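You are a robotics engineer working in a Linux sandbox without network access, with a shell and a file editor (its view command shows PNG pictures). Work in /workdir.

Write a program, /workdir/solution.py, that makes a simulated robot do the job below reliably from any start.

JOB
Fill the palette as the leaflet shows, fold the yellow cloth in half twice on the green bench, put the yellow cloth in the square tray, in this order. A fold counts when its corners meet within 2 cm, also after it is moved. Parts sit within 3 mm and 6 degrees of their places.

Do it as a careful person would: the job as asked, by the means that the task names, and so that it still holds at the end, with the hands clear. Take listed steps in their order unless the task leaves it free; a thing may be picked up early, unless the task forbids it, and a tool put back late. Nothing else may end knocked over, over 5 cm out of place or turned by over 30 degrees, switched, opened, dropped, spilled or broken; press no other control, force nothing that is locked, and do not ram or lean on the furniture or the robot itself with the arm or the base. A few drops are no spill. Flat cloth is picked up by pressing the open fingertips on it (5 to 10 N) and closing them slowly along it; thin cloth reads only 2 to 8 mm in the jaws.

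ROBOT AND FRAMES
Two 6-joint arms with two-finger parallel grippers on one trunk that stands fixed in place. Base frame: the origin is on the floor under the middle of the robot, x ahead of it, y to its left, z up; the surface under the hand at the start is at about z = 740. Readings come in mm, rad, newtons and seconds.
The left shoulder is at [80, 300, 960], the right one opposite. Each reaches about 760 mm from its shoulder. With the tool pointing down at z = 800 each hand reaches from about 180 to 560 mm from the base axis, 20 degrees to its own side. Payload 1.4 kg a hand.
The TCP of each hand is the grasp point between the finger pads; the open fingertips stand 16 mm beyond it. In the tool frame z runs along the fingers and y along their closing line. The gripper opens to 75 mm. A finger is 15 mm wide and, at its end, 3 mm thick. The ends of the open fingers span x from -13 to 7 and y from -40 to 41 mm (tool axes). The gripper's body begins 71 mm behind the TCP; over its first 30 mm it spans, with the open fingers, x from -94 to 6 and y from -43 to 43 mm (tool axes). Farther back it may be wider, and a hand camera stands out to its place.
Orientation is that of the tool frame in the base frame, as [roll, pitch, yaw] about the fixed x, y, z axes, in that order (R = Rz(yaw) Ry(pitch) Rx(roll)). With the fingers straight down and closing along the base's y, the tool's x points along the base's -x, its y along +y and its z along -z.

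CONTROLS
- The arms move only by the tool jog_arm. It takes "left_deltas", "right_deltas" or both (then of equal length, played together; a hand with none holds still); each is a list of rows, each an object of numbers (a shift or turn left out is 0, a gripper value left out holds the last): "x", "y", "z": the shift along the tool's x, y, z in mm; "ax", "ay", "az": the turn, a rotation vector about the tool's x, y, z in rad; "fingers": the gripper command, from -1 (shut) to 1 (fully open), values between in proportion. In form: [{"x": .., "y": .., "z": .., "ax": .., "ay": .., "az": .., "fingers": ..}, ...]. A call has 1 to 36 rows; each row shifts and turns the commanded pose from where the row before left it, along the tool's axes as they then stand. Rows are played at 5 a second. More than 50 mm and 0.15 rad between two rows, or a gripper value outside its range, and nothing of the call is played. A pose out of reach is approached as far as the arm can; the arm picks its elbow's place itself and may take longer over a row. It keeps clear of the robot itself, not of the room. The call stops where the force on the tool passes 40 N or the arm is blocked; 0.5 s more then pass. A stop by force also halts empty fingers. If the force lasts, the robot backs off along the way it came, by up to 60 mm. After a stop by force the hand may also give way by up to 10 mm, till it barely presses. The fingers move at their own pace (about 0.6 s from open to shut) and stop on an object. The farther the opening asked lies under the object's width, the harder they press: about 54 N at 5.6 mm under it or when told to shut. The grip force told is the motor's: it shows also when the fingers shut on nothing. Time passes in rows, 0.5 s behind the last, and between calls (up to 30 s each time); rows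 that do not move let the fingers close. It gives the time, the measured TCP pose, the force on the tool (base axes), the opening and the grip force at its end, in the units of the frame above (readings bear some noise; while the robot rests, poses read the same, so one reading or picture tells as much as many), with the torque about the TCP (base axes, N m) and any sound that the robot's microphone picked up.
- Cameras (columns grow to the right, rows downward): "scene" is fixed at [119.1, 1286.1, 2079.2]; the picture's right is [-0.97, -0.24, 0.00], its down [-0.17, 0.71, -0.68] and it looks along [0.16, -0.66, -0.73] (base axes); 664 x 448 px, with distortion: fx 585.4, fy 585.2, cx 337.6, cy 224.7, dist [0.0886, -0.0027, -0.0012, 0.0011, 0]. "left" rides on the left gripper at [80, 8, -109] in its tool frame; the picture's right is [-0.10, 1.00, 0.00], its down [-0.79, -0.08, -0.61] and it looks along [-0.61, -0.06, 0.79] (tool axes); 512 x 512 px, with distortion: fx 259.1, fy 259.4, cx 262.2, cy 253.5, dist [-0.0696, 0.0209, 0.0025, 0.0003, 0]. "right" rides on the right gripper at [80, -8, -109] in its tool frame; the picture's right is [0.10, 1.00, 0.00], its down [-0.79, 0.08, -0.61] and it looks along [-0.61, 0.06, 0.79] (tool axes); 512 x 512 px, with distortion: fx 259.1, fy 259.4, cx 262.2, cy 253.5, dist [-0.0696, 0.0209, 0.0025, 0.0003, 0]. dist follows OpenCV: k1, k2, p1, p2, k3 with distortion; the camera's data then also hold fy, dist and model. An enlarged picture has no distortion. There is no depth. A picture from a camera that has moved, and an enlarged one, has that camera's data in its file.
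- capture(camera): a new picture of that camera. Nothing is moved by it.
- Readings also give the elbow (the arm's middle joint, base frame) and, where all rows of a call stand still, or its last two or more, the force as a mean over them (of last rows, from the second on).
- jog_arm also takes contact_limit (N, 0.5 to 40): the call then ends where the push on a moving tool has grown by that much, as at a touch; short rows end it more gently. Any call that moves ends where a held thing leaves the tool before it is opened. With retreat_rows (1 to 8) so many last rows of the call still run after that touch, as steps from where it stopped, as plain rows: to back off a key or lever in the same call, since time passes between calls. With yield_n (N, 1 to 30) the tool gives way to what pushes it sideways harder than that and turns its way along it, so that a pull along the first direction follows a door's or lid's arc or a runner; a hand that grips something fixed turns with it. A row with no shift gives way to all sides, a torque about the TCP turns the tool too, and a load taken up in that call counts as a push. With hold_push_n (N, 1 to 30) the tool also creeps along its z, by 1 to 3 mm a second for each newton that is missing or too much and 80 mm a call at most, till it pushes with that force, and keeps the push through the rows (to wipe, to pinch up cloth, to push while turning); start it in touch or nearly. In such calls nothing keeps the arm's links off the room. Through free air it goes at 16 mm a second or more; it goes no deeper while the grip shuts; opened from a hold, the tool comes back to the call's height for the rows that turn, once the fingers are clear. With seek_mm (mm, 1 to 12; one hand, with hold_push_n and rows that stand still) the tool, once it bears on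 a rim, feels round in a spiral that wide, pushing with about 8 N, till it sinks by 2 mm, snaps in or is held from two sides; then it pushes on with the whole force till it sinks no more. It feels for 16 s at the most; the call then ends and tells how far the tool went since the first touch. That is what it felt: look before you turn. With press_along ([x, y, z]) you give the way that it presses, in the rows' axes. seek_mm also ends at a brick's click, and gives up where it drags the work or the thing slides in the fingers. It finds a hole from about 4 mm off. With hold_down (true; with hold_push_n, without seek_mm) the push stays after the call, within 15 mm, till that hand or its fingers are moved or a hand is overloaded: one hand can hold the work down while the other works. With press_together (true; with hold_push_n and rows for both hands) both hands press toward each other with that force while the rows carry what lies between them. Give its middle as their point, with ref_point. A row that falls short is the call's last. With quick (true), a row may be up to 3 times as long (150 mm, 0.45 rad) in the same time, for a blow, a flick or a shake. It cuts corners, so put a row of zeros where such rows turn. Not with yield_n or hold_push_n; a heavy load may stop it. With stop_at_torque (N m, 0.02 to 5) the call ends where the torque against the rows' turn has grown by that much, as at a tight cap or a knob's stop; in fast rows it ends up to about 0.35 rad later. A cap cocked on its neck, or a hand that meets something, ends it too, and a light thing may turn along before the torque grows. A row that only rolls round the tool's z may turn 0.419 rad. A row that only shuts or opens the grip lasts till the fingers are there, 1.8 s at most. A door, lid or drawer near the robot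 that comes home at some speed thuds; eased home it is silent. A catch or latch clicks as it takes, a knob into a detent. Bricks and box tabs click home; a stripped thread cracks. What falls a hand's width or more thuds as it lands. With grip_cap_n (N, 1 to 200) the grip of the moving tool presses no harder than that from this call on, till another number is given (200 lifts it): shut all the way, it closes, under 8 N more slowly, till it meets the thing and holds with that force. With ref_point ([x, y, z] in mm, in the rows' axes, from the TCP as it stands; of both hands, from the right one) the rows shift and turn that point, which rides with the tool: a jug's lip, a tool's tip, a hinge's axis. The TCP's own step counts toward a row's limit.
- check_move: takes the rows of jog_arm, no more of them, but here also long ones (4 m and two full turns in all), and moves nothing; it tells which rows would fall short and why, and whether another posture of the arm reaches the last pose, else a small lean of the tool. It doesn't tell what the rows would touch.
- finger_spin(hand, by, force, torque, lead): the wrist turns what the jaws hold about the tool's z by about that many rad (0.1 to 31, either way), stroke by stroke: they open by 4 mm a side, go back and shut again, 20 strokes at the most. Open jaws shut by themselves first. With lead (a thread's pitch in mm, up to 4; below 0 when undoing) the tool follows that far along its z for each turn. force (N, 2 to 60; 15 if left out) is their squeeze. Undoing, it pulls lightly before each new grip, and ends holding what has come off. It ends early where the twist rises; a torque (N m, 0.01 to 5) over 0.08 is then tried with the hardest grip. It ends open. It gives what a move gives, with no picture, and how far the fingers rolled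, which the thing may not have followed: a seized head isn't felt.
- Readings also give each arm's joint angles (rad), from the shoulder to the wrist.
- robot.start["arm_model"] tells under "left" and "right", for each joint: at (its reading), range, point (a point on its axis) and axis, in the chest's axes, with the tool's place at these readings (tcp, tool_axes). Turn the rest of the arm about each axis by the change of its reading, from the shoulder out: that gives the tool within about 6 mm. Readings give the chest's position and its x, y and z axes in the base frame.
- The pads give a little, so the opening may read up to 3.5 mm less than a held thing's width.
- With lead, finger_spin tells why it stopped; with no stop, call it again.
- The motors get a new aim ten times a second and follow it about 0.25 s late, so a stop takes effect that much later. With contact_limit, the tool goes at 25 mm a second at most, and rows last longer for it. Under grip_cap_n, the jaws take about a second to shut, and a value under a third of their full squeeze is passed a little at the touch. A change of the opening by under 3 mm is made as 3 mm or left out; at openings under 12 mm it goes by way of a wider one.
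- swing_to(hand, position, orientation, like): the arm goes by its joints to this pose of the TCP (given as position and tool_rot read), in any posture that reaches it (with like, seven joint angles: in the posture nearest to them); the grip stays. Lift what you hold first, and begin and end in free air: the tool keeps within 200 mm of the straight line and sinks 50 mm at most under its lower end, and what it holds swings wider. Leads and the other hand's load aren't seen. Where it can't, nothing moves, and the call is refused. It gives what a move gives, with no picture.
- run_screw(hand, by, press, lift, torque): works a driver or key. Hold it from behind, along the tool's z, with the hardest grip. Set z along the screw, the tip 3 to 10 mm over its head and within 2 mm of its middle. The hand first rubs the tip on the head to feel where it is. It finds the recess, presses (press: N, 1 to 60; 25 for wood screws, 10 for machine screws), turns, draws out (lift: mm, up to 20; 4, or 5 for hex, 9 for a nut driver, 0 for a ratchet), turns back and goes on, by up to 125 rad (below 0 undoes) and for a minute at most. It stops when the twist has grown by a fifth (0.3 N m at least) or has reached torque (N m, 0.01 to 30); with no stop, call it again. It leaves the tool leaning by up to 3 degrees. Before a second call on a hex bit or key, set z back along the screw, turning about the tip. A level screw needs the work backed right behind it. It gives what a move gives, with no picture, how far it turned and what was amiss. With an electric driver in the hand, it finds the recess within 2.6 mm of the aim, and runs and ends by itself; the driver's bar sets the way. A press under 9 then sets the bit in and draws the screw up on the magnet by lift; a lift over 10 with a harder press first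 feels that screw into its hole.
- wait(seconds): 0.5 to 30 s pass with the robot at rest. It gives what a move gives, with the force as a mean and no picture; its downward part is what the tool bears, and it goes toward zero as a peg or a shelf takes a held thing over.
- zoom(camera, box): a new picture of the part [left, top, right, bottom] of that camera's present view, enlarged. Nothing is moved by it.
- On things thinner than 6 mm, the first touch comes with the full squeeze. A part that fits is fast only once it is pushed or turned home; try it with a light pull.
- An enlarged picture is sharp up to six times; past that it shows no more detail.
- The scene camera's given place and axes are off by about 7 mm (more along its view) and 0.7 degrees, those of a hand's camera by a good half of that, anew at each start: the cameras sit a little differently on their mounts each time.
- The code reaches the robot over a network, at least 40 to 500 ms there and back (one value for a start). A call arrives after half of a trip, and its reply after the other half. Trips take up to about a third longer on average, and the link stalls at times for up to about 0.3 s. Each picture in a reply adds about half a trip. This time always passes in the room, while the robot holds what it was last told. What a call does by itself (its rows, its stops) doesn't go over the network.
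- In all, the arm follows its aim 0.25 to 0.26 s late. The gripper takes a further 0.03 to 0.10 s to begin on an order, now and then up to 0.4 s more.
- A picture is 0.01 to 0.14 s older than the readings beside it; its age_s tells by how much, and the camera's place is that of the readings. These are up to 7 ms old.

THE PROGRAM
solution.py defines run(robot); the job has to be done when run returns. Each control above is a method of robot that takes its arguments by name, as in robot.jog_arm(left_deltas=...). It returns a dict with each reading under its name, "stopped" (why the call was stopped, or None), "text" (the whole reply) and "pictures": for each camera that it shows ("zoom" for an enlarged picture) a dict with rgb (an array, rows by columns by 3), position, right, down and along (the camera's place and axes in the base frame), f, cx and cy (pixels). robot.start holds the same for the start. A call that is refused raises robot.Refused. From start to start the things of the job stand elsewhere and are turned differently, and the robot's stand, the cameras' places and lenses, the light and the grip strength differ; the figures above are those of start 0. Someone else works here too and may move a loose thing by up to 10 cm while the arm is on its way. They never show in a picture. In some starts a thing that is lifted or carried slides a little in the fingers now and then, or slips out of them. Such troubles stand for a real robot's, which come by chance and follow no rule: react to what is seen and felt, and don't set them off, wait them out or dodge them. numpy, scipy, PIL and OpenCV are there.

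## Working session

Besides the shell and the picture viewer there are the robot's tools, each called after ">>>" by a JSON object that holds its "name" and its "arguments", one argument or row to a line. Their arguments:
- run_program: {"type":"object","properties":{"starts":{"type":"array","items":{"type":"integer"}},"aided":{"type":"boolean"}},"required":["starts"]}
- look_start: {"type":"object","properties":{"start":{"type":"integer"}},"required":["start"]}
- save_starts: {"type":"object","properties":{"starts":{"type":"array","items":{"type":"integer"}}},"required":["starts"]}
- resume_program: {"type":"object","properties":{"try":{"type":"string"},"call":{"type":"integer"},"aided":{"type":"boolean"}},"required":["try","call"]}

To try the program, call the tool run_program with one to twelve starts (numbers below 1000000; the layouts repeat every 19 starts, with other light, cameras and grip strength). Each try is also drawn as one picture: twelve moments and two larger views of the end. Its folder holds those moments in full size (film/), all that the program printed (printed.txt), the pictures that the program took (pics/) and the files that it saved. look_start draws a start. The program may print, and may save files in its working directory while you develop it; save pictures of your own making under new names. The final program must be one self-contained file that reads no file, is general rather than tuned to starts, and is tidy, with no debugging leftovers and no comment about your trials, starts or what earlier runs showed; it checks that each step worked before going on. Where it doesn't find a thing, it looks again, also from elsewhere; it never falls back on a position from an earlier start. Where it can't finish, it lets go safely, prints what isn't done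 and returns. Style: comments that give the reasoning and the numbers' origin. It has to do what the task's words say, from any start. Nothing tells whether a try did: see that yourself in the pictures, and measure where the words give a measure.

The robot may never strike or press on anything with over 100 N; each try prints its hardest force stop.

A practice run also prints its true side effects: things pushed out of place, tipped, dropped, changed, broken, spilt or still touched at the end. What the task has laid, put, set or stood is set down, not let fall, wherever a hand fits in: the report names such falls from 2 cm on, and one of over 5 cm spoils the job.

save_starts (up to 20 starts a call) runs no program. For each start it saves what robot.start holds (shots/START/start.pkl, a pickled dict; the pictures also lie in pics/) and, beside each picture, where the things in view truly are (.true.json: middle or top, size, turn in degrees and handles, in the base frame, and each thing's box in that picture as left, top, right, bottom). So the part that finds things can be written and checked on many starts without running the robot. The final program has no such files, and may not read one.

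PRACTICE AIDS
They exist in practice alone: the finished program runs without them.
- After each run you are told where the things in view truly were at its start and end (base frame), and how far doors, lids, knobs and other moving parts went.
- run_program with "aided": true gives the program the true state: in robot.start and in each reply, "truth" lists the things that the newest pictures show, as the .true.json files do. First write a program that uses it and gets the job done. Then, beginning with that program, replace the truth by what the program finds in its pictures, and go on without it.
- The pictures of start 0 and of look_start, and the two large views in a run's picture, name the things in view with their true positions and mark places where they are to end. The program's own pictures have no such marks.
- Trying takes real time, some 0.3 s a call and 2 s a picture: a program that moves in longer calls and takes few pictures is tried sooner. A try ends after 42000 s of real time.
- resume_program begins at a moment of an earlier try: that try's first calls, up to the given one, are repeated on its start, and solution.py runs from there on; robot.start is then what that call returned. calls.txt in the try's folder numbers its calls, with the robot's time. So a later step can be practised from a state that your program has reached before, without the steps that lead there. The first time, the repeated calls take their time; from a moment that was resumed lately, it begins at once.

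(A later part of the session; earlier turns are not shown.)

>>> {"name": "run_program", "arguments": {
  "starts": [61,65,69,75,77,62,68,72,60,64,70,73],
  "aided": true
}}

```text
start 61: the program ran to its end; ended at 462 s after 329 calls; force stops 0; side effects: none; picture: runs/056_start61/film.png
truly, at the start (base frame, mm): china palette middle [256.0, 243.0, 748.0], turned -97.0 degrees; yellow paint pan middle [438.0, 207.0, 758.0], turned -149.0 degrees; orange paint pan middle [380.0, 185.0, 758.0], turned -90.0 degrees; red paint pan middle [449.0, 107.0, 749.0], turned -100.0 degrees; purple paint pan middle [349.0, 408.0, 756.0], turned 135.0 degrees; blue paint pan middle [530.0, 308.0, 749.0], turned -5.0 degrees; green paint pan middle [380.0, 311.0, 758.0], turned 0.0 degrees; brown paint pan middle [406.0, 375.0, 758.0], turned 38.0 degrees; black paint pan middle [384.0, 113.0, 749.0], turned -75.0 degrees; yellow cloth middle [333.0, -68.0, 763.0], its own corners [[260.0, -47.0, 741.0], [304.0, -156.0, 741.0], [362.0, -157.0, 741.0], [400.0, 37.0, 742.0]], 24% lying open; green bench top [550.0, 200.0, 740.0], turned -90.0 degrees; square tray top [307.0, -304.0, 745.0], turned -88.0 degrees; pan board middle [415.0, 280.0, 744.0], turned -90.0 degrees; square tray middle [307.0, -304.0, 755.0], turned -88.0 degrees; palette leaflet middle [724.0, 217.0, 873.0], turned -77.0 degrees
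truly, at the end (base frame, mm): china palette middle [274.0, 319.0, 748.0], turned -98.0 degrees; yellow paint pan middle [317.0, 390.0, 757.0], turned 82.0 degrees; orange paint pan middle [312.0, 357.0, 757.0], turned -98.0 degrees; red paint pan middle [307.0, 323.0, 757.0], turned 82.0 degrees; purple paint pan middle [302.0, 289.0, 757.0], turned 82.0 degrees; blue paint pan middle [254.0, 399.0, 757.0], turned 82.0 degrees; green paint pan middle [249.0, 366.0, 757.0], turned -98.0 degrees; brown paint pan middle [244.0, 332.0, 757.0], turned 82.0 degrees; black paint pan middle [240.0, 298.0, 757.0], turned 82.0 degrees; yellow cloth middle [333.0, -68.0, 763.0], its own corners [[260.0, -47.0, 741.0], [304.0, -156.0, 741.0], [362.0, -157.0, 741.0], [400.0, 37.0, 742.0]], 24% lying open; green bench top [550.0, 200.0, 740.0], turned -90.0 degrees; pan board middle [416.0, 280.0, 744.0], turned -91.0 degrees
Stopped: the hand fell short. Not done: fold the cloth twice, put the cloth in the tray, put tray and palette back.
 | end gap 216 real 538 t 462.0

start 65: the program ran to its end; ended at 3132 s after 2104 calls; force stops 0; side effects: quay tray was pushed out of place; quay cloth is still touched; picture: runs/056_start65/film.png
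truly, at the start (base frame, mm): china palette middle [255.0, 270.0, 748.0], turned -90.0 degrees; yellow paint pan middle [446.0, 102.0, 749.0], turned 180.0 degrees; orange paint pan middle [346.0, 114.0, 749.0], turned -44.0 degrees; red paint pan middle [503.0, 118.0, 749.0], turned 56.0 degrees; purple paint pan middle [445.0, 316.0, 758.0], turned -69.0 degrees; blue paint pan middle [558.0, 241.0, 749.0], turned -107.0 degrees; green paint pan middle [380.0, 311.0, 758.0], turned 0.0 degrees; brown paint pan middle [427.0, 408.0, 756.0], turned 155.0 degrees; black paint pan middle [371.0, 184.0, 758.0], turned -48.0 degrees; yellow cloth middle [355.0, -61.0, 761.0], its own corners [[290.0, -44.0, 741.0], [344.0, -129.0, 741.0], [399.0, -145.0, 741.0], [397.0, 47.0, 770.0]], 23% lying open; green bench top [550.0, 200.0, 740.0], turned -90.0 degrees; square tray top [298.0, -308.0, 745.0], turned -89.0 degrees; pan board middle [415.0, 280.0, 744.0], turned -90.0 degrees; square tray middle [298.0, -308.0, 755.0], turned -89.0 degrees; palette leaflet middle [731.0, 235.0, 873.0], turned -99.0 degrees
truly, at the end (base frame, mm): china palette middle [261.0, 297.0, 748.0], turned -90.0 degrees; yellow paint pan middle [293.0, 374.0, 757.0], turned 90.0 degrees; orange paint pan middle [293.0, 340.0, 757.0], turned -90.0 degrees; red paint pan middle [292.0, 306.0, 757.0], turned -90.0 degrees; purple paint pan middle [292.0, 272.0, 757.0], turned -90.0 degrees; blue paint pan middle [229.0, 374.0, 757.0], turned 90.0 degrees; green paint pan middle [229.0, 340.0, 757.0], turned -90.0 degrees; brown paint pan middle [229.0, 306.0, 757.0], turned 90.0 degrees; black paint pan middle [229.0, 272.0, 757.0], turned -91.0 degrees; yellow cloth middle [348.0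, 117.0, 747.0], its own corners [[286.0, 159.0, 744.0], [270.0, 184.0, 741.0], [273.0, 190.0, 743.0], [265.0, 177.0, 751.0]], 25% lying open; green bench top [550.0, 200.0, 740.0], turned -90.0 degrees; square tray top [380.0, -308.0, 745.0], turned -90.0 degrees; pan board middle [420.0, 283.0, 744.0], turned -88.0 degrees; square tray middle [380.0, -308.0, 755.0], turned -90.0 degrees; palette leaflet middle [731.0, 235.0, 873.0], turned -99.0 degrees
EXC KeyboardInterrupt('watchdog time') [('run', 2616), ('do_job', 2600), ('move_tray', 1940), ('move', 313), ('move_both', 308), ('play', 298), ('send', 263), ('g', 2640)]
pans(t525,r582,tr1) s s F1 ch[9/10|15] ch[16/16|15] F2 st[18/20|20] T in[28/29|30] fetch s s ! s s ! s s ! s s s s F1 ch[55/46|15] open s F1 ch[24/24|25] ch[26/25|25] F2 ! ch[23/24|35] ch[38/37|35] F2 ! ch[24/24|52] ch[29/36|52] F2 ! fetch s ! s s F1 s s s ! s s s F1 ch[12/4|20] ch[24/21|20] F2 st[28/33|20] open | end gap 34 real 6513 t 3132.2

start 69: the program ran to its end; ended at 3049 s after 2321 calls; force stops 0; side effects: quay tray was pushed out of place; picture: runs/056_start69/film.png
truly, at the start (base frame, mm): china palette middle [255.0, 270.0, 748.0], turned -90.0 degrees; yellow paint pan middle [454.0, 303.0, 758.0], turned -136.0 degrees; orange paint pan middle [328.0, 104.0, 749.0], turned -169.0 degrees; red paint pan middle [557.0, 271.0, 749.0], turned 106.0 degrees; purple paint pan middle [368.0, 359.0, 758.0], turned -37.0 degrees; blue paint pan middle [499.0, 251.0, 753.0], turned -172.0 degrees; green paint pan middle [416.0, 96.0, 749.0], turned -173.0 degrees; brown paint pan middle [475.0, 384.0, 758.0], turned 85.0 degrees; black paint pan middle [265.0, 123.0, 749.0], turned -83.0 degrees; yellow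 cloth middle [399.0, -57.0, 758.0], its own corners [[338.0, -26.0, 741.0], [393.0, -121.0, 741.0], [434.0, -146.0, 741.0], [507.0, 41.0, 742.0]], 25% lying open; green bench top [550.0, 200.0, 740.0], turned -90.0 degrees; square tray top [292.0, -349.0, 745.0], turned -83.0 degrees; square tray middle [292.0, -349.0, 755.0], turned -83.0 degrees; blue t-shirt middle [531.0, 788.0, 772.0], its own corners (two of the hem, then the upper outer ends) [[536.0, 709.0, 741.0], [527.0, 781.0, 741.0], [629.0, 837.0, 741.0], [454.0, 733.0, 741.0]], the middle of its top edge [553.0, 872.0, 745.0], 21% lying open; pan board middle [415.0, 280.0, 744.0], turned -90.0 degrees
truly, at the end (base frame, mm): china palette middle [259.0, 296.0, 748.0], turned -90.0 degrees; yellow paint pan middle [292.0, 372.0, 757.0], turned 90.0 degrees; orange paint pan middle [291.0, 338.0, 757.0], turned 90.0 degrees; red paint pan middle [291.0, 304.0, 757.0], turned -90.0 degrees; purple paint pan middle [291.0, 271.0, 757.0], turned -90.0 degrees; blue paint pan middle [228.0, 373.0, 757.0], turned 89.0 degrees; green paint pan middle [228.0, 339.0, 757.0], turned 90.0 degrees; brown paint pan middle [228.0, 305.0, 757.0], turned -91.0 degrees; black paint pan middle [228.0, 271.0, 757.0], turned -91.0 degrees; yellow cloth middle [341.0, -144.0, 750.0], its own corners [[256.0, -86.0, 753.0], [252.0, -73.0, 747.0], [272.0, -70.0, 748.0], [269.0, -79.0, 746.0]], 27% lying open; green bench top [550.0, 200.0, 740.0], turned -90.0 degrees; square tray top [349.0, -133.0, 745.0], turned -88.0 degrees; square tray middle [349.0, -133.0, 755.0], turned -88.0 degrees; pan board middle [425.0, 301.0, 744.0], turned -88.0 degrees
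EXC KeyboardInterrupt('watchdog time') [('run', 2616), ('do_job', 2600), ('move_tray', 1940), ('move', 313), ('move_both', 308), ('play', 298), ('send', 263), ('g', 2640)]
pans(t478,r534,tr1) s s ! s ! s ! fetch s s s F1 ch[9/6|21] ch[14/12|21] F2 st[28/48|24] open open s s ! s F1 s ! s s F1 ch[11/7|36] ch[47/49|36] open s F1 ch[14/8|19] ch[11/7|19] F2 open open s s ! s s ! s s s s ! s s ! s s s F1 ch[19/14|24] ch[20/20|24] F2 st[18/15|21] T | end gap 23 real 6501 t 3049.2

start 75: the program ran to its end; ended at 1173 s after 747 calls; force stops 0; side effects: none; picture: runs/056_start75/film.png
truly, at the start (base frame, mm): china palette middle [355.0, 256.0, 748.0], turned -82.0 degrees; yellow paint pan middle [624.0, 324.0, 749.0], turned -107.0 degrees; orange paint pan middle [480.0, 235.0, 758.0], turned -90.0 degrees; red paint pan middle [550.0, 298.0, 758.0], turned 0.0 degrees; purple paint pan middle [471.0, 434.0, 758.0], turned 26.0 degrees; blue paint pan middle [580.0, 169.0, 749.0], turned -150.0 degrees; green paint pan middle [498.0, 151.0, 749.0], turned -76.0 degrees; brown paint pan middle [536.0, 407.0, 758.0], turned 83.0 degrees; black paint pan middle [480.0, 298.0, 758.0], turned -90.0 degrees; yellow cloth middle [439.0, 12.0, 759.0], its own corners [[371.0, 11.0, 741.0], [442.0, -72.0, 741.0], [504.0, -55.0, 741.0], [457.0, 156.0, 754.0]], 28% lying open; green bench top [650.0, 250.0, 740.0], turned -90.0 degrees; square tray top [397.0, -210.0, 745.0], turned -78.0 degrees; pan board middle [515.0, 330.0, 744.0], turned -90.0 degrees; square tray middle [397.0, -210.0, 755.0], turned -78.0 degrees
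truly, at the end (base frame, mm): china palette middle [367.0, 249.0, 748.0], turned -82.0 degrees; yellow paint pan middle [388.0, 329.0, 757.0], turned -82.0 degrees; orange paint pan middle [392.0, 296.0, 757.0], turned 98.0 degrees; red paint pan middle [397.0, 263.0, 757.0], turned 97.0 degrees; purple paint pan middle [401.0, 229.0, 757.0], turned -82.0 degrees; blue paint pan middle [325.0, 321.0, 757.0], turned 98.0 degrees; green paint pan middle [330.0, 288.0, 757.0], turned 98.0 degrees; brown paint pan middle [334.0, 255.0, 757.0], turned -82.0 degrees; black paint pan middle [339.0, 221.0, 757.0], turned 98.0 degrees; yellow cloth middle [380.0, -216.0, 749.0], its own corners [[292.0, -166.0, 750.0], [279.0, -179.0, 746.0], [283.0, -180.0, 759.0], [291.0, -171.0, 749.0]], 27% lying open; green bench top [650.0, 250.0, 740.0], turned -90.0 degrees; square tray top [392.0, -210.0, 745.0], turned -77.0 degrees; pan board middle [515.0, 330.0, 744.0], turned -90.0 degrees
The cloth lies in the tray; its corners are seen 16 mm apart.
pans(t625,r755,tr0) s s F1 ch[8/10|42] ch[24/23|42] F2 st[17/16|25] T in[16/17|18] | end gap 19 real 1697 t 1172.9

start 77: the program ran to its end; ended at 3226 s after 1973 calls; force stops 1, the hardest at 50 N; side effects: quay tray was pushed out of place; picture: runs/056_start77/film.png
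truly, at the start (base frame, mm): china palette middle [305.0, 370.0, 748.0], turned -90.0 degrees; yellow paint pan middle [484.0, 322.0, 758.0], turned -170.0 degrees; orange paint pan middle [430.0, 285.0, 758.0], turned -90.0 degrees; red paint pan middle [592.0, 405.0, 749.0], turned -10.0 degrees; purple paint pan middle [430.0, 474.0, 758.0], turned -90.0 degrees; blue paint pan middle [493.0, 197.0, 749.0], turned -100.0 degrees; green paint pan middle [419.0, 408.0, 758.0], turned -27.0 degrees; brown paint pan middle [500.0, 474.0, 758.0], turned -90.0 degrees; black paint pan middle [384.0, 206.0, 749.0], turned 108.0 degrees; yellow cloth middle [409.0, 96.0, 759.0], its own corners [[344.0, 115.0, 741.0], [392.0, 9.0, 741.0], [441.0, 2.0, 741.0], [482.0, 211.0, 775.0]], 27% lying open; green bench top [600.0, 300.0, 740.0], turned -90.0 degrees; square tray top [333.0, -149.0, 745.0], turned -85.0 degrees; square tray middle [333.0, -149.0, 755.0], turned -85.0 degrees; pan board middle [465.0, 380.0, 744.0], turned -90.0 degrees
truly, at the end (base frame, mm): china palette middle [305.0, 370.0, 748.0], turned -90.0 degrees; yellow paint pan middle [337.0, 447.0, 757.0], turned -89.0 degrees; orange paint pan middle [338.0, 413.0, 757.0], turned 90.0 degrees; red paint pan middle [337.0, 379.0, 757.0], turned 90.0 degrees; purple paint pan middle [337.0, 345.0, 757.0], turned 90.0 degrees; blue paint pan middle [274.0, 447.0, 757.0], turned -90.0 degrees; green paint pan middle [274.0, 413.0, 757.0], turned 90.0 degrees; brown paint pan middle [273.0, 379.0, 757.0], turned 90.0 degrees; black paint pan middle [273.0, 345.0, 757.0], turned -90.0 degrees; yellow cloth middle [335.0, 84.0, 750.0], its own corners [[299.0, 209.0, 741.0], [354.0, 32.0, 744.0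], [265.0, -85.0, 742.0], [282.0, 214.0, 741.0]], 39% lying open; green bench top [600.0, 300.0, 740.0], turned -90.0 degrees; square tray top [373.0, -270.0, 745.0], turned -90.0 degrees; square tray middle [373.0, -270.0, 755.0], turned -90.0 degrees; pan board middle [465.0, 380.0, 744.0], turned -90.0 degrees
EXC KeyboardInterrupt('watchdog time') [('run', 2616), ('do_job', 2600), ('move_tray', 1940), ('move', 313), ('move_both', 308), ('play', 298), ('send', 263), ('g', 2640)]
pans(t619,r753,tr0) s s F1 ch[25/14|12] ch[15/13|12] F2 st[22/21|24] T in[28/30|28] fetch s s s F1 ch[10/9|16] ch[15/11|16] F2 ! fetch s F1 ch[20/8|26] ch[36/24|26] F2 st[25/24|31] T in[41/49|49] fetch s s s ! s s ! s s ! s s s s s F1 ! ! s s s | end gap 299 real 6500 t 3225.7

start 62: the program ran to its end; ended at 1161 s after 739 calls; force stops 0; side effects: none; picture: runs/056_start62/film.png
truly, at the start (base frame, mm): china palette middle [253.0, 338.0, 748.0], turned -92.0 degrees; yellow paint pan middle [462.0, 268.0, 758.0], turned -134.0 degrees; orange paint pan middle [346.0, 264.0, 758.0], turned -5.0 degrees; red paint pan middle [519.0, 400.0, 749.0], turned -32.0 degrees; purple paint pan middle [366.0, 477.0, 758.0], turned -63.0 degrees; blue paint pan middle [434.0, 193.0, 749.0], turned 163.0 degrees; green paint pan middle [380.0, 411.0, 758.0], turned 0.0 degrees; brown paint pan middle [422.0, 510.0, 755.0], turned 173.0 degrees; black paint pan middle [356.0, 349.0, 758.0], turned -28.0 degrees; yellow cloth middle [343.0, 103.0, 761.0], its own corners [[262.0, 130.0, 741.0], [328.0, 41.0, 741.0], [386.0, 19.0, 741.0], [416.0, 233.0, 741.0]], 26% lying open; green bench top [550.0, 300.0, 740.0], turned -90.0 degrees; square tray top [299.0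, -238.0, 745.0], turned -75.0 degrees; square tray middle [299.0, -238.0, 755.0], turned -75.0 degrees; pan board middle [415.0, 380.0, 744.0], turned -90.0 degrees
truly, at the end (base frame, mm): china palette middle [253.0, 338.0, 748.0], turned -92.0 degrees; yellow paint pan middle [287.0, 414.0, 757.0], turned -92.0 degrees; orange paint pan middle [287.0, 379.0, 757.0], turned -92.0 degrees; red paint pan middle [284.0, 345.0, 757.0], turned 88.0 degrees; purple paint pan middle [284.0, 311.0, 757.0], turned 88.0 degrees; blue paint pan middle [223.0, 415.0, 757.0], turned -92.0 degrees; green paint pan middle [222.0, 381.0, 757.0], turned -92.0 degrees; brown paint pan middle [221.0, 348.0, 757.0], turned 88.0 degrees; black paint pan middle [220.0, 314.0, 757.0], turned -92.0 degrees; yellow cloth middle [317.0, -247.0, 749.0], its own corners [[249.0, -168.0, 762.0], [242.0, -181.0, 757.0], [243.0, -196.0, 763.0], [238.0, -175.0, 752.0]], 26% lying open; green bench top [550.0, 300.0, 740.0], turned -90.0 degrees; square tray top [308.0, -241.0, 745.0], turned -76.0 degrees; pan board middle [415.0, 380.0, 744.0], turned -90.0 degrees; palette leaflet middle [706.0, 423.0, 873.0], turned -79.0 degrees
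The cloth lies in the tray; its corners are seen 23 mm apart.
pans(t566,r667,tr0) s s F1 ch[11/6|18] ch[18/19|18] F2 st[28/18|22] T in[23/24|27] | end gap 29 real 1542 t 1160.8

start 68: the program ran to its end; ended at 1064 s after 682 calls; force stops 0; side effects: none; picture: runs/056_start68/film.png
truly, at the start (base frame, mm): china palette middle [255.0, 320.0, 748.0], turned -90.0 degrees; yellow paint pan middle [528.0, 331.0, 749.0], turned 113.0 degrees; orange paint pan middle [349.0, 150.0, 749.0], turned 103.0 degrees; red paint pan middle [461.0, 307.0, 758.0], turned -37.0 degrees; purple paint pan middle [352.0, 457.0, 756.0], turned -125.0 degrees; blue paint pan middle [451.0, 150.0, 749.0], turned 61.0 degrees; green paint pan middle [380.0, 361.0, 758.0], turned 0.0 degrees; brown paint pan middle [426.0, 413.0, 758.0], turned -90.0 degrees; black paint pan middle [367.0, 246.0, 758.0], turned -49.0 degrees; yellow cloth middle [393.0, 42.0, 760.0], its own corners [[321.0, 43.0, 741.0], [400.0, -27.0, 741.0], [454.0, -37.0, 741.0], [414.0, 174.0, 741.0]], 28% lying open; green bench top [550.0, 250.0, 740.0], turned -90.0 degrees; square tray top [295.0, -272.0, 745.0], turned -85.0 degrees; pan board middle [415.0, 330.0, 744.0], turned -90.0 degrees; square tray middle [295.0, -272.0, 755.0], turned -85.0 degrees; palette leaflet middle [734.0, 219.0, 873.0], turned -106.0 degrees
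truly, at the end (base frame, mm): china palette middle [255.0, 320.0, 748.0], turned -90.0 degrees; yellow paint pan middle [287.0, 397.0, 757.0], turned -90.0 degrees; orange paint pan middle [287.0, 363.0, 757.0], turned -90.0 degrees; red paint pan middle [287.0, 329.0, 757.0], turned -90.0 degrees; purple paint pan middle [287.0, 295.0, 757.0], turned 90.0 degrees; blue paint pan middle [224.0, 397.0, 757.0], turned 90.0 degrees; green paint pan middle [223.0, 363.0, 757.0], turned -90.0 degrees; brown paint pan middle [223.0, 329.0, 757.0], turned 90.0 degrees; black paint pan middle [223.0, 295.0, 757.0], turned -90.0 degrees; yellow cloth middle [296.0, -291.0, 750.0], its own corners [[216.0, -227.0, 747.0], [204.0, -229.0, 760.0], [211.0, -237.0, 755.0], [224.0, -230.0, 746.0]], 27% lying open; green bench top [550.0, 250.0, 740.0], turned -90.0 degrees; square tray top [312.0, -275.0, 745.0], turned -86.0 degrees; pan board middle [415.0, 330.0, 744.0], turned -90.0 degrees
The cloth lies in the tray; its corners are seen 11 mm apart.
pans(t562,r697,tr0) s s F1 ch[1/1|14] ch[14/15|14] F2 st[19/19|25] T in[14/11|24] | end gap 24 real 1533 t 1063.4

start 72: the program ran to its end; ended at 1100 s after 792 calls; force stops 0; side effects: none; picture: runs/056_start72/film.png
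truly, at the start (base frame, mm): china palette middle [254.0, 374.0, 748.0], turned -88.0 degrees; yellow paint pan middle [490.0, 409.0, 757.0], turned 120.0 degrees; orange paint pan middle [352.0, 209.0, 749.0], turned 170.0 degrees; red paint pan middle [450.0, 348.0, 758.0], turned 0.0 degrees; purple paint pan middle [395.0, 475.0, 758.0], turned -107.0 degrees; blue paint pan middle [477.0, 278.0, 758.0], turned 24.0 degrees; green paint pan middle [403.0, 286.0, 758.0], turned -10.0 degrees; brown paint pan middle [464.0, 471.0, 758.0], turned 147.0 degrees; black paint pan middle [380.0, 348.0, 758.0], turned -90.0 degrees; yellow cloth middle [345.0, 78.0, 758.0], its own corners [[277.0, 91.0, 741.0], [349.0, 11.0, 741.0], [414.0, 2.0, 741.0], [381.0, 234.0, 748.0]], 32% lying open; green bench top [550.0, 300.0, 740.0], turned -90.0 degrees; square tray top [303.0, -166.0, 745.0], turned -74.0 degrees; square tray middle [303.0, -166.0, 755.0], turned -74.0 degrees; pan board middle [415.0, 380.0, 744.0], turned -90.0 degrees
truly, at the end (base frame, mm): china palette middle [254.0, 374.0, 748.0], turned -88.0 degrees; yellow paint pan middle [284.0, 452.0, 757.0], turned 92.0 degrees; orange paint pan middle [285.0, 418.0, 757.0], turned -88.0 degrees; red paint pan middle [286.0, 384.0, 757.0], turned -88.0 degrees; purple paint pan middle [287.0, 350.0, 757.0], turned 92.0 degrees; blue paint pan middle [219.0, 450.0, 757.0], turned 92.0 degrees; green paint pan middle [221.0, 416.0, 757.0], turned -88.0 degrees; brown paint pan middle [222.0, 383.0, 757.0], turned -88.0 degrees; black paint pan middle [223.0, 348.0, 757.0], turned 92.0 degrees; yellow cloth middle [313.0, -185.0, 750.0], its own corners [[235.0, -113.0, 746.0], [229.0, -122.0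, 754.0], [233.0, -123.0, 759.0], [233.0, -122.0, 746.0]], 26% lying open; square tray top [320.0, -168.0, 745.0], turned -77.0 degrees; pan board middle [415.0, 380.0, 744.0], turned -90.0 degrees
The cloth lies in the tray; its corners are seen 12 mm apart.
pans(t582,r686,tr1) s s ! s F1 ch[1/0|23] ch[22/21|23] F2 st[16/12|16] T in[14/12|16] | end gap 17 real 1547 t 1100.0

start 60: the program ran to its end; ended at 736 s after 611 calls; force stops 0; side effects: none; picture: runs/056_start60/film.png
truly, at the start (base frame, mm): china palette middle [309.0, 355.0, 748.0], turned -91.0 degrees; yellow paint pan middle [500.0, 411.0, 758.0], turned -90.0 degrees; orange paint pan middle [378.0, 204.0, 749.0], turned 113.0 degrees; red paint pan middle [500.0, 348.0, 758.0], turned 0.0 degrees; purple paint pan middle [437.0, 459.0, 758.0], turned -100.0 degrees; blue paint pan middle [539.0, 290.0, 757.0], turned 59.0 degrees; green paint pan middle [430.0, 411.0, 758.0], turned 0.0 degrees; brown paint pan middle [524.0, 524.0, 753.0], turned -38.0 degrees; black paint pan middle [412.0, 355.0, 758.0], turned -69.0 degrees; yellow cloth middle [451.0, 120.0, 758.0], its own corners [[390.0, 145.0, 741.0], [445.0, 54.0, 741.0], [492.0, 32.0, 741.0], [565.0, 212.0, 741.0]], 25% lying open; green bench top [600.0, 300.0, 740.0], turned -90.0 degrees; square tray top [329.0, -214.0, 745.0], turned -93.0 degrees; pan board middle [465.0, 380.0, 744.0], turned -90.0 degrees; square tray middle [329.0, -214.0, 755.0], turned -93.0 degrees; palette leaflet middle [746.0, 364.0, 873.0], turned -96.0 degrees
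truly, at the end (base frame, mm): china palette middle [309.0, 355.0, 748.0], turned -91.0 degrees; yellow paint pan middle [343.0, 431.0, 757.0], turned -91.0 degrees; orange paint pan middle [342.0, 398.0, 757.0], turned 89.0 degrees; red paint pan middle [341.0, 364.0, 757.0], turned -91.0 degrees; purple paint pan middle [340.0, 330.0, 757.0], turned 89.0 degrees; blue paint pan middle [279.0, 433.0, 757.0], turned 89.0 degrees; green paint pan middle [278.0, 399.0, 757.0], turned 89.0 degrees; brown paint pan middle [324.0, 530.0, 753.0], turned 135.0 degrees; black paint pan middle [276.0, 331.0, 757.0], turned -91.0 degrees; yellow cloth middle [451.0, 120.0, 758.0], its own corners [[390.0, 145.0, 741.0], [445.0, 54.0, 741.0], [492.0, 32.0, 741.0], [565.0, 212.0, 741.0]], 25% lying open; green bench top [600.0, 300.0, 740.0], turned -90.0 degrees; square tray top [329.0, -214.0, 745.0], turned -93.0 degrees; pan board middle [465.0, 380.0, 744.0], turned -90.0 degrees; blue t-shirt middle [581.0, 888.0, 772.0], its own corners (two of the hem, then the upper outer ends) [[586.0, 809.0, 741.0], [577.0, 881.0, 741.0], [679.0, 937.0, 741.0], [504.0, 833.0, 741.0]], the middle of its top edge [603.0, 972.0, 745.0], 21% lying open
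Stopped: a pan isn't where it was. Not done: fill the palette, fold the cloth twice, put the cloth in the tray, put tray and palette back.
 | end gap 198 real 785 t 735.9

start 64: the program ran to its end; ended at 2581 s after 1642 calls; force stops 0; side effects: none; picture: runs/056_start64/film.png
truly, at the start (base frame, mm): china palette middle [255.0, 320.0, 748.0], turned -90.0 degrees; yellow paint pan middle [425.0, 325.0, 758.0], turned -51.0 degrees; orange paint pan middle [317.0, 171.0, 749.0], turned -30.0 degrees; red paint pan middle [441.0, 168.0, 749.0], turned -30.0 degrees; purple paint pan middle [347.0, 429.0, 758.0], turned 177.0 degrees; blue paint pan middle [531.0, 336.0, 749.0], turned 86.0 degrees; green paint pan middle [367.0, 355.0, 758.0], turned 16.0 degrees; brown paint pan middle [484.0, 436.0, 758.0], turned -150.0 degrees; black paint pan middle [384.0, 149.0, 749.0], turned -83.0 degrees; yellow cloth middle [395.0, 17.0, 760.0], its own corners [[338.0, 48.0, 741.0], [375.0, -58.0, 741.0], [427.0, -63.0, 742.0], [515.0, 122.0, 741.0]], 28% lying open; green bench top [550.0, 250.0, 740.0], turned -90.0 degrees; square tray top [301.0, -227.0, 745.0], turned -81.0 degrees; pan board middle [413.0, 334.0, 744.0], turned -91.0 degrees; square tray middle [301.0, -227.0, 755.0], turned -81.0 degrees
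truly, at the end (base frame, mm): china palette middle [255.0, 320.0, 748.0], turned -90.0 degrees; yellow paint pan middle [287.0, 397.0, 757.0], turned -90.0 degrees; orange paint pan middle [287.0, 363.0, 757.0], turned -90.0 degrees; red paint pan middle [287.0, 329.0, 757.0], turned -90.0 degrees; purple paint pan middle [287.0, 295.0, 757.0], turned 90.0 degrees; blue paint pan middle [224.0, 397.0, 757.0], turned -90.0 degrees; green paint pan middle [224.0, 363.0, 757.0], turned -90.0 degrees; brown paint pan middle [223.0, 329.0, 757.0], turned 90.0 degrees; black paint pan middle [223.0, 295.0, 757.0], turned -90.0 degrees; yellow cloth middle [314.0, -232.0, 749.0], its own corners [[235.0, -164.0, 748.0], [228.0, -160.0, 749.0], [235.0, -179.0, 765.0], [236.0, -165.0, 746.0]], 26% lying open; square tray top [319.0, -229.0, 745.0], turned -82.0 degrees; pan board middle [413.0, 334.0, 744.0], turned -91.0 degrees; palette leaflet middle [720.0, 333.0, 873.0], turned -94.0 degrees
The cloth lies in the tray; its corners are seen 23 mm apart.
pans(t435,r506,tr0) s s F1 ch[1/1|15] ch[19/16|15] F2 st[31/31|21] open ch[8/8|28] ch[47/51|28] open s s s ! s s s F1 ch[37/37|46] open s F1 ch[13/2|17] ch[36/15|17] F2 st[44/28|25] open open s s s ! s s s F1 ch[6/2|31] ch[25/22|31] F2 st[26/26|31] T in[23/24|24] | end gap 26 real 5366 t 2581.0

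start 70: the program ran to its end; ended at 239 s after 125 calls; force stops 0; side effects: none; picture: runs/056_start70/film.png
truly, at the start (base frame, mm): china palette middle [255.0, 420.0, 748.0], turned -90.0 degrees; yellow paint pan middle [546.0, 397.0, 749.0], turned -39.0 degrees; orange paint pan middle [370.0, 258.0, 749.0], turned -64.0 degrees; red paint pan middle [481.0, 353.0, 758.0], turned 84.0 degrees; purple paint pan middle [380.0, 524.0, 758.0], turned -90.0 degrees; blue paint pan middle [437.0, 274.0, 749.0], turned 174.0 degrees; green paint pan middle [389.0, 447.0, 758.0], turned 32.0 degrees; brown paint pan middle [450.0, 524.0, 758.0], turned -90.0 degrees; black paint pan middle [306.0, 261.0, 749.0], turned 117.0 degrees; yellow cloth middle [414.0, 134.0, 762.0], its own corners [[350.0, 165.0, 741.0], [386.0, 59.0, 741.0], [440.0, 40.0, 741.0], [502.0, 245.0, 741.0]], 27% lying open; green bench top [550.0, 350.0, 740.0], turned -90.0 degrees; square tray top [283.0, -150.0, 745.0], turned -87.0 degrees; square tray middle [283.0, -150.0, 755.0], turned -87.0 degrees; pan board middle [415.0, 430.0, 744.0], turned -90.0 degrees
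truly, at the end (base frame, mm): china palette middle [255.0, 420.0, 748.0], turned -90.0 degrees; orange paint pan middle [370.0, 258.0, 749.0], turned -64.0 degrees; purple paint pan middle [380.0, 524.0, 758.0], turned -90.0 degrees; blue paint pan middle [437.0, 274.0, 749.0], turned 174.0 degrees; green paint pan middle [389.0, 447.0, 758.0], turned 32.0 degrees; brown paint pan middle [450.0, 524.0, 758.0], turned -90.0 degrees; black paint pan middle [306.0, 261.0, 749.0], turned 117.0 degrees; yellow cloth middle [414.0, 134.0, 762.0], its own corners [[350.0, 165.0, 741.0], [386.0, 59.0, 741.0], [440.0, 40.0, 741.0], [502.0, 245.0, 741.0]], 27% lying open; pan board middle [415.0, 430.0, 744.0], turned -90.0 degrees
Stopped: the pictures of the palette don't agree. Not done: fill the palette, fold the cloth twice, put the cloth in the tray, put tray and palette back.
 | end gap 219 real 235 t 239.3

start 73: the program ran to its end; ended at 1616 s after 1152 calls; force stops 0; side effects: none; picture: runs/056_start73/film.png
truly, at the start (base frame, mm): china palette middle [355.0, 309.0, 748.0], turned -91.0 degrees; yellow paint pan middle [643.0, 360.0, 749.0], turned 142.0 degrees; orange paint pan middle [454.0, 265.0, 758.0], turned -107.0 degrees; red paint pan middle [525.0, 361.0, 758.0], turned -42.0 degrees; purple paint pan middle [473.0, 458.0, 758.0], turned -123.0 degrees; blue paint pan middle [543.0, 240.0, 758.0], turned -95.0 degrees; green paint pan middle [520.0, 179.0, 749.0], turned 113.0 degrees; brown paint pan middle [563.0, 464.0, 755.0], turned 175.0 degrees; black paint pan middle [448.0, 165.0, 749.0], turned 49.0 degrees; yellow cloth middle [425.0, -11.0, 760.0], its own corners [[358.0, 8.0, 741.0], [421.0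, -82.0, 741.0], [465.0, -92.0, 741.0], [516.0, 102.0, 744.0]], 23% lying open; green bench top [650.0, 250.0, 740.0], turned -90.0 degrees; square tray top [412.0, -235.0, 745.0], turned -93.0 degrees; pan board middle [516.0, 337.0, 744.0], turned -95.0 degrees; square tray middle [412.0, -235.0, 755.0], turned -93.0 degrees
truly, at the end (base frame, mm): china palette middle [355.0, 309.0, 748.0], turned -91.0 degrees; yellow paint pan middle [389.0, 385.0, 757.0], turned -92.0 degrees; orange paint pan middle [388.0, 352.0, 757.0], turned 88.0 degrees; red paint pan middle [388.0, 317.0, 757.0], turned 89.0 degrees; purple paint pan middle [387.0, 283.0, 757.0], turned -91.0 degrees; blue paint pan middle [324.0, 387.0, 757.0], turned 89.0 degrees; green paint pan middle [324.0, 353.0, 757.0], turned -91.0 degrees; brown paint pan middle [323.0, 319.0, 757.0], turned -91.0 degrees; black paint pan middle [323.0, 285.0, 757.0], turned -91.0 degrees; yellow cloth middle [411.0, -235.0, 751.0], its own corners [[354.0, -138.0, 747.0], [360.0, -151.0, 763.0], [351.0, -163.0, 757.0], [365.0, -142.0, 746.0]], 26% lying open; green bench top [650.0, 250.0, 740.0], turned -90.0 degrees; pan board middle [516.0, 337.0, 744.0], turned -95.0 degrees
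The cloth lies in the tray; its corners are seen 25 mm apart.
pans(t445,r480,tr0) s s F1 ch[2/3|22] ch[58/53|22] open s F1 ch[36/20|22] ch[28/31|22] F2 st[37/26|33] open open s s s F1 s s F1 ch[21/12|17] ch[22/20|17] F2 st[25/19|23] T in[25/27|27] | end gap 28 real 3118 t 1615.8
```

```bash
cd /workdir; tail -8 runs/056_start61/notes.txt | cut -c1-300; tail -12 runs/056_start61/calls.txt | cut -c1-200; echo; tail -32 runs/056_start60/notes.txt | cut -c1-200; echo; cat runs/056_start70/notes.txt | cut -c1-200; sed -n 60,250p src/30_calib.py
```

```text
place black [384.8 113.1 749.3] axis 1 lean 0 t 357.5 call 245
  down [ 1. -1.] held [ 0.5 -0.1  5.2] [0.6 0.2 3.4] 2.3 [-1.9  3.9 13.4]
place brown [408.1 375.6 756.8] axis 1 lean 0 t 388.6 call 268
  down [ 1. -1.] held [-0.5 -0.2  6.8] [-1.1 -0.2  7.3] 7.7 [-2.4  6.3 22.1]
  down [-1. -1.] held [-0.4 -0.2  6.8] [-3.5 -5.6  7.2] 7.8 [-0.3  3.8 14.4]
  down [ 1. -1.] held [-0.4 -0.2  6.8] [ 0.6 -0.   1.2] 2.0 [-1.3  2.3 11.2]
  call 323 jog_arm None [('left hand out of reach, approached as far as the arm can', "row 1 (row 1: the arm would meet the robot's body; short by 8.0 mm and 0.035 rad)")]
TROUBLE the hand fell short [('do_job', 2590), ('slide_palette', 1502), ('settle', 323), ('move_both', 310)]
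318 444.5 s zoom
319 444.8 s zoom
320 448.6 s jog_arm
321 452.9 s jog_arm
322 454.0 s jog_arm
323 454.9 s jog_arm
324 455.8 s jog_arm
325 456.9 s jog_arm
326 458.1 s jog_arm
327 459.0 s jog_arm
328 460.3 s jog_arm
329 462.0 s jog_arm

   blue/blue [ 2.2 -0.8 -2.4] 1/0 0.81 
   black/black [ 1.3  3.1 -0.8] 1/0 0.37 
   None/brown [-0.5  6.7  0. ] 90/90 0.00
place blue [583.2 259.2 746.6] axis 1 lean 14 t 355.9 call 267
  down [-1.  1.] held [1.7 0.4 8.7] [0.4 0.7 0.6] 2.2 [1.1 0.  5.1]
place black [413.3 358.1 757.2] axis 1 lean 0 t 384.9 call 294
  down [1. 1.] held [0.8 0.5 7. ] [-1.9  0.8  6.7] 7.4 [-3.1 -3.6 18.7]
  down [-1.  1.] held [0.8 0.5 6.9] [0.6 1.4 0. ] 0.7 [0.4 0.4 5.5]
shift None [523.5 530.7 753. ] to [319. 534. 740.] axis 1 up 0.0 0.0 lean 0 0 call 324
shift None [322.7 533.7 769. ] to [319. 534. 740.] axis 1 up -0.0 0.89 lean 23 40 call 351
TROUBLE a pan isn't where it was 357 97
stock 1 508.2 398 
   None/brown [-0.9  4.2 16. ] 90/90 0.00
shift None [323.1 534.2 769. ] to [271. 591. 740.] axis 1 up -0.0 0.89 lean 23 40 call 398
TROUBLE a pan isn't where it was 409 117
stock 1 561.0 451 
   None/brown [-0.2  4.3 16. ] 90/90 0.00
shift None [323.8 534.3 769. ] to [271. 591. 740.] axis 1 up 0.0 0.89 lean 23 40 call 451
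TROUBLE a pan isn't where it was 457 136
stock 1 617.2 498 
   None/brown [-1.1  3.5 16. ] 90/90 0.00
shift None [322.9 533.5 769. ] to [271. 591. 740.] axis 1 up -0.0 0.89 lean 23 40 call 498
TROUBLE a pan isn't where it was 504 156
stock 1 663.4 544 
   None/brown [-0.7  4.4 16. ] 90/90 0.00
shift None [323.3 534.4 769. ] to [271. 591. 740.] axis 1 up -0.0 0.89 lean 23 40 call 544
TROUBLE a pan isn't where it was 552 175
stock 1 722.9 599 
   None/brown [-0.   4.5 16. ] 90/90 0.00
shift None [324.  534.5 769. ] to [271. 591. 740.] axis 1 up -0.0 0.89 lean 23 40 call 599
TROUBLE a pan isn't where it was 605 195
TROUBLE a pan isn't where it was [('do_job', 2584), ('fill', 1565)]

TROUBLE the pictures of the palette don't agree [('do_job', 2583), ('calibrate', 766)]


def search_palette(view, filled=(), near=None):
    """The palette's pose in the camera's frame, or None; searched anywhere or `near` a pose."""
    def shape(x, y):
        body = within(x, y, PALETTE_HALF)
        wells = [within(x, y, WELL_HALF, well) for well in WELLS]
        china = body & ~np.any(wells, axis=0)
        dark = np.any([within(x, y, np.add(PALETTE_HALF, 10)) & ~body] + [w for i, w in enumerate(wells) if i not in filled], axis=0)
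        return china / china.sum() - dark / dark.sum()

    if near is None:
        grid, yaws = Grid((100, -300), (800, 800), 3.0), np.arange(0, 360, 4) * DEG
    else:
        grid, yaws = Grid(near[:2, 3] - 250, near[:2, 3] + 250, 3.0), heading(near[:3, 0]) + np.arange(-42, 43, 3) * DEG
    # In blue the china is about twice as bright as the bench and the wells, whatever the light.
    blue, clear = blur(view.colour[..., 2], 0.8), view.clear_of_hand()
    contrast = np.log(np.clip(blue / np.median(blue[clear]), 0.7, 2.5)) * clear
    score, guess = match_shape(view.from_above(contrast, grid, PALETTE_TOP), grid, shape, 132, yaws)
    return fit_palette(view, shifted(guess, UP * PALETTE_TOP), filled, rough=True) if score > 0.15 else None


def fingertips(views):
    """Rays (camera frame, at depth 1) to the open fingertips, with the side they are on.

    In the median of pictures from many poses the dark fingers stand before an even ground.
    """
    view, rays, fine = views[0], [], 4
    bright = np.median([each.colour.max(2) for each in views], axis=0).astype(np.float32)
    for side in (-1, 1):
        tip = apply(inverse(view.arm.given_mount), TIP + [0, side * (JAW / 2 + 1), 0])
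        half = 22  # pixels; the camera may sit up to 10 mm off
        left, top = view.pixels(tip).round().astype(int) - half
        window = cv2.resize(bright[top:top + 3 * half, left:left + 2 * half], None, fx=fine, fy=fine, interpolation=cv2.INTER_CUBIC)
        dark, light = np.percentile(window[-half * fine:], 15), np.percentile(window[:half * fine], 30)
        labels, _ = ndimage.label(window < (dark + light) / 2)
        rows, columns = np.nonzero(labels == np.bincount(labels[-1], minlength=2)[1:].argmax() + 1)
        if light > 1.3 * dark and rows.size and rows.min() > 0:
            end = np.array([columns[rows <= rows.min() + fine].mean() + 0.5, rows.min()]) / fine - 0.5
            rays.append((side, view.local_rays(end + [left, top])))
    return rays


TIP = np.array([5.5, 0, 16.0])  # the corner of a fingertip that ends its outline in the hand's camera


def hand_is_clear(arm, T, floor, margin=0.08, opening=JAW):
    """Whether the arm reaches T with all of the hand above `floor` and clear of the robot's chest plate."""
    hand = hand_points(opening)
    x, _, z = apply(T, hand).T
    # The plate reaches to x = 130. Below z = 850 the robot keeps its hands, as it reads them, beyond x = 159.
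    if z.min() < floor or np.any((z < 1100) & (x < 140)) or arm.slack(T) < margin:
        return False
    return not np.any((z < 862) & (apply(arm.read_of(T), hand)[:, 0] < 162))


def camera_on(arm, R, target, distance, ray=(0.0, -0.42)):
    """The TCP pose, turned as R, whose camera has `target` at that distance along a ray (x, y at depth 1)."""
    return pose(target - R @ apply(arm.mount, unit([*ray, 1]) * distance), R)


def calibration_poses(arm, palette, count):
    """Poses that see all the palette and, together, tell most about the arm's errors."""
    rng = np.random.default_rng(0)
    errors, candidates = arm.errors, []
    toward_palette = heading(palette[:3, 3] - arm.base)
    for _ in range(4000):
        R = hand_down(toward_palette + rng.uniform(-1.7, 1.7), rng.uniform(0, 0.9), rng.uniform(-np.pi, np.pi))
        T = camera_on(arm, R, palette[:3, 3], rng.uniform(220, 400), (rng.uniform(-0.5, 0.5), rng.uniform(-0.6, -0.35)))
        seen = apply(inverse(T @ arm.mount) @ palette, PALETTE_CORNERS)
        rays = seen[:, :2] / seen[:, 2:]
        steep = unit(apply(T, arm.mount[:3, 3]) - palette[:3, 3])[2] > 0.6
        if (steep and np.abs(rays).max() < 0.92 and rays[:, 1].max() < -0.16 and hand_is_clear(arm, T, BENCH + 100, 0.15)
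                and apply(T, hand_points(JAW))[:, 0].max() < palette[0, 3] + 300):
            read = arm.forward(arm.motors_for(T))
            seen_as = inverse(arm.true_of(read) @ arm.mount) @ palette
            slopes = []
            for change in np.diag(ERROR_SPREAD) * 0.01:
                arm.set_errors(errors + change)
                slopes.append(sighting_miss(arm, read, palette, seen_as) / 0.01)
            arm.set_errors(errors)
            slopes += [sighting_miss(arm, read, moved_palette(palette, change), seen_as) / 0.01
                       for change in np.diag(PALETTE_SPREAD) * 0.01]
            candidates.append((T, np.array(slopes) @ np.array(slopes).T))
            if len(candidates) == 120:
                break
    known, chosen = np.eye(len(ERROR_SPREAD) + len(PALETTE_SPREAD)), []
    for _ in range(min(count, len(candidates))):
        T, gain = candidates.pop(int(np.argmax([np.linalg.slogdet(known + gain)[1] for _, gain in candidates])))
        known += gain
        chosen.append(T)
    # Steep views come first: they are the ones that can be read while the camera's tilt is still unknown.
    return sorted(chosen, key=lambda T: unit(palette[:3, 3] - apply(T, arm.mount[:3, 3]))[2])


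PALETTE_SPREAD = np.array([30.0, 30.0, 1.0, 10 * DEG])


def moved_palette(palette, change):
    return pose(palette[:3, 3] + change[:3], rot_z(change[3]) @ palette[:3, :3])


def sighting_miss(arm, read, palette, seen_as):
    """How badly the model explains a sighting, in units of the joints' play (0.7 mm, 0.25 degrees)."""
    expected = inverse(arm.true_of(read) @ arm.mount) @ palette
    return np.r_[(expected[:3, 3] - seen_as[:3, 3]) / 0.7, rot_vector(expected[:3, :3].T @ seen_as[:3, :3]) / (0.25 * DEG)]


def lying_flat(T, z):
    return pose(at_height(T[:3, 3], z), rot_z(heading(T[:3, 0])))


def adjust(arms, sightings, tips):
    """Fits the arms' errors and the palette's pose to all sightings (view, palette in its frame)."""
    first = lying_flat(sightings[0][0].pose @ sightings[0][1], PALETTE_TOP)
    size = len(ERROR_SPREAD)

    def misses(x):
        palette = moved_palette(first, x[-4:] * PALETTE_SPREAD)
        parts = []
        for index, arm in enumerate(arms):
            arm.set_errors(USUAL_ERRORS + x[index * size:(index + 1) * size] * ERROR_SPREAD)
            for side, ray in tips.get(arm, []):
                tip = apply(inverse(arm.mount), TIP + [0, side * (JAW / 2 + 1), 0])
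                parts.append((tip - ray * tip[2])[:2] / 0.25)
        parts += [sighting_miss(view.arm, view.read, palette, seen_as) for view, seen_as in sightings]
        # Large misses count less, so that one wrong sighting can't bend the fit.
        data = np.concatenate(parts)
        return np.r_[data / (1 + (data / 3) ** 2) ** 0.25, x]

    x = least_squares(misses, np.zeros(size * len(arms) + 4), method="lm", xtol=1e-4, ftol=1e-5).x
    misses(x)
    return moved_palette(first, x[-4:] * PALETTE_SPREAD)


def parked(arm):
    """A pose out to the arm's own side, where it is in no picture's and no move's way."""
    return pose([230, arm.side * 520, 1000], hand_down(arm.side * 0.6))


def first_sighting(rig):
    """Looks down on the bench from one place after another, till the palette shows."""
    for place in ([310, 330, 1000], [380, 200, 990], [380, 460, 990], [240, 330, 1020], [330, 60, 960]):
        rig.move(rig.left, pose(place, hand_down(0)))
        view = rig.look(rig.left)
        seen_as = search_palette(view)
        if seen_as is not None:
            return view, seen_as
    raise GiveUp("the palette is nowhere to be seen")


def balance_white(arm, sightings):
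    """Takes a camera's colour cast out, with the china between the rows of wells as the known white."""
    spine = np.array([[x, 0, 0] for x in range(-90, 40, 5)], float)
    colours = np.vstack([np.column_stack([sample(view.rgb[..., c], view.pixels(apply(seen_as, spine))) for c in range(3)])
                         for view, seen_as in sightings if view.arm is arm])
    colours = colours[colours.max(1) <= max(245, np.percentile(colours.max(1), 20))]
    arm.white_balance = np.median(colours[:, 1:2] / colours, axis=0).astype(np.float32)


def calibrate(rig):
    """Learns the true poses of both hands and their cameras from pictures of the palette; gives its pose."""
    for _ in range(3):
        rig.move(rig.right, parked(rig.right))
        sightings, views, tips = [first_sighting(rig)], [], {}
        palette = adjust(rig.arms, sightings, tips)
        for arm in rig.arms:
            for T in calibration_poses(arm, palette, 7):
                rig.play({arm: [T]})
                views.append(rig.look(arm))
                seen_as = search_palette(views[-1], near=palette)
                if seen_as is not None:
                    sightings.append((views[-1], seen_as))
                    palette = adjust(rig.arms, sightings, tips)
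            tips[arm] = fingertips([view for view in views if view.arm is arm])
            rig.move(arm, parked(arm))
        # The early pictures were read with the errors unknown; now they are read again.
        sightings = [(view, fit_palette(view, palette, rough=True)) for view in views]
        sightings = [(view, seen_as) for view, seen_as in sightings if seen_as is not None]
        if min(sum(view.arm is arm for view, _ in sightings) for arm in rig.arms) >= 5:
            palette = adjust(rig.arms, sightings, tips)
            # Misses of twice the joints' play mean that the palette was moved meanwhile.
            if np.std([sighting_miss(view.arm, view.read, palette, seen_as) for view, seen_as in sightings]) < 2:
                for arm in rig.arms:
                    balance_white(arm, sightings)
                return palette
    raise GiveUp("the pictures of the palette don't agree")
```

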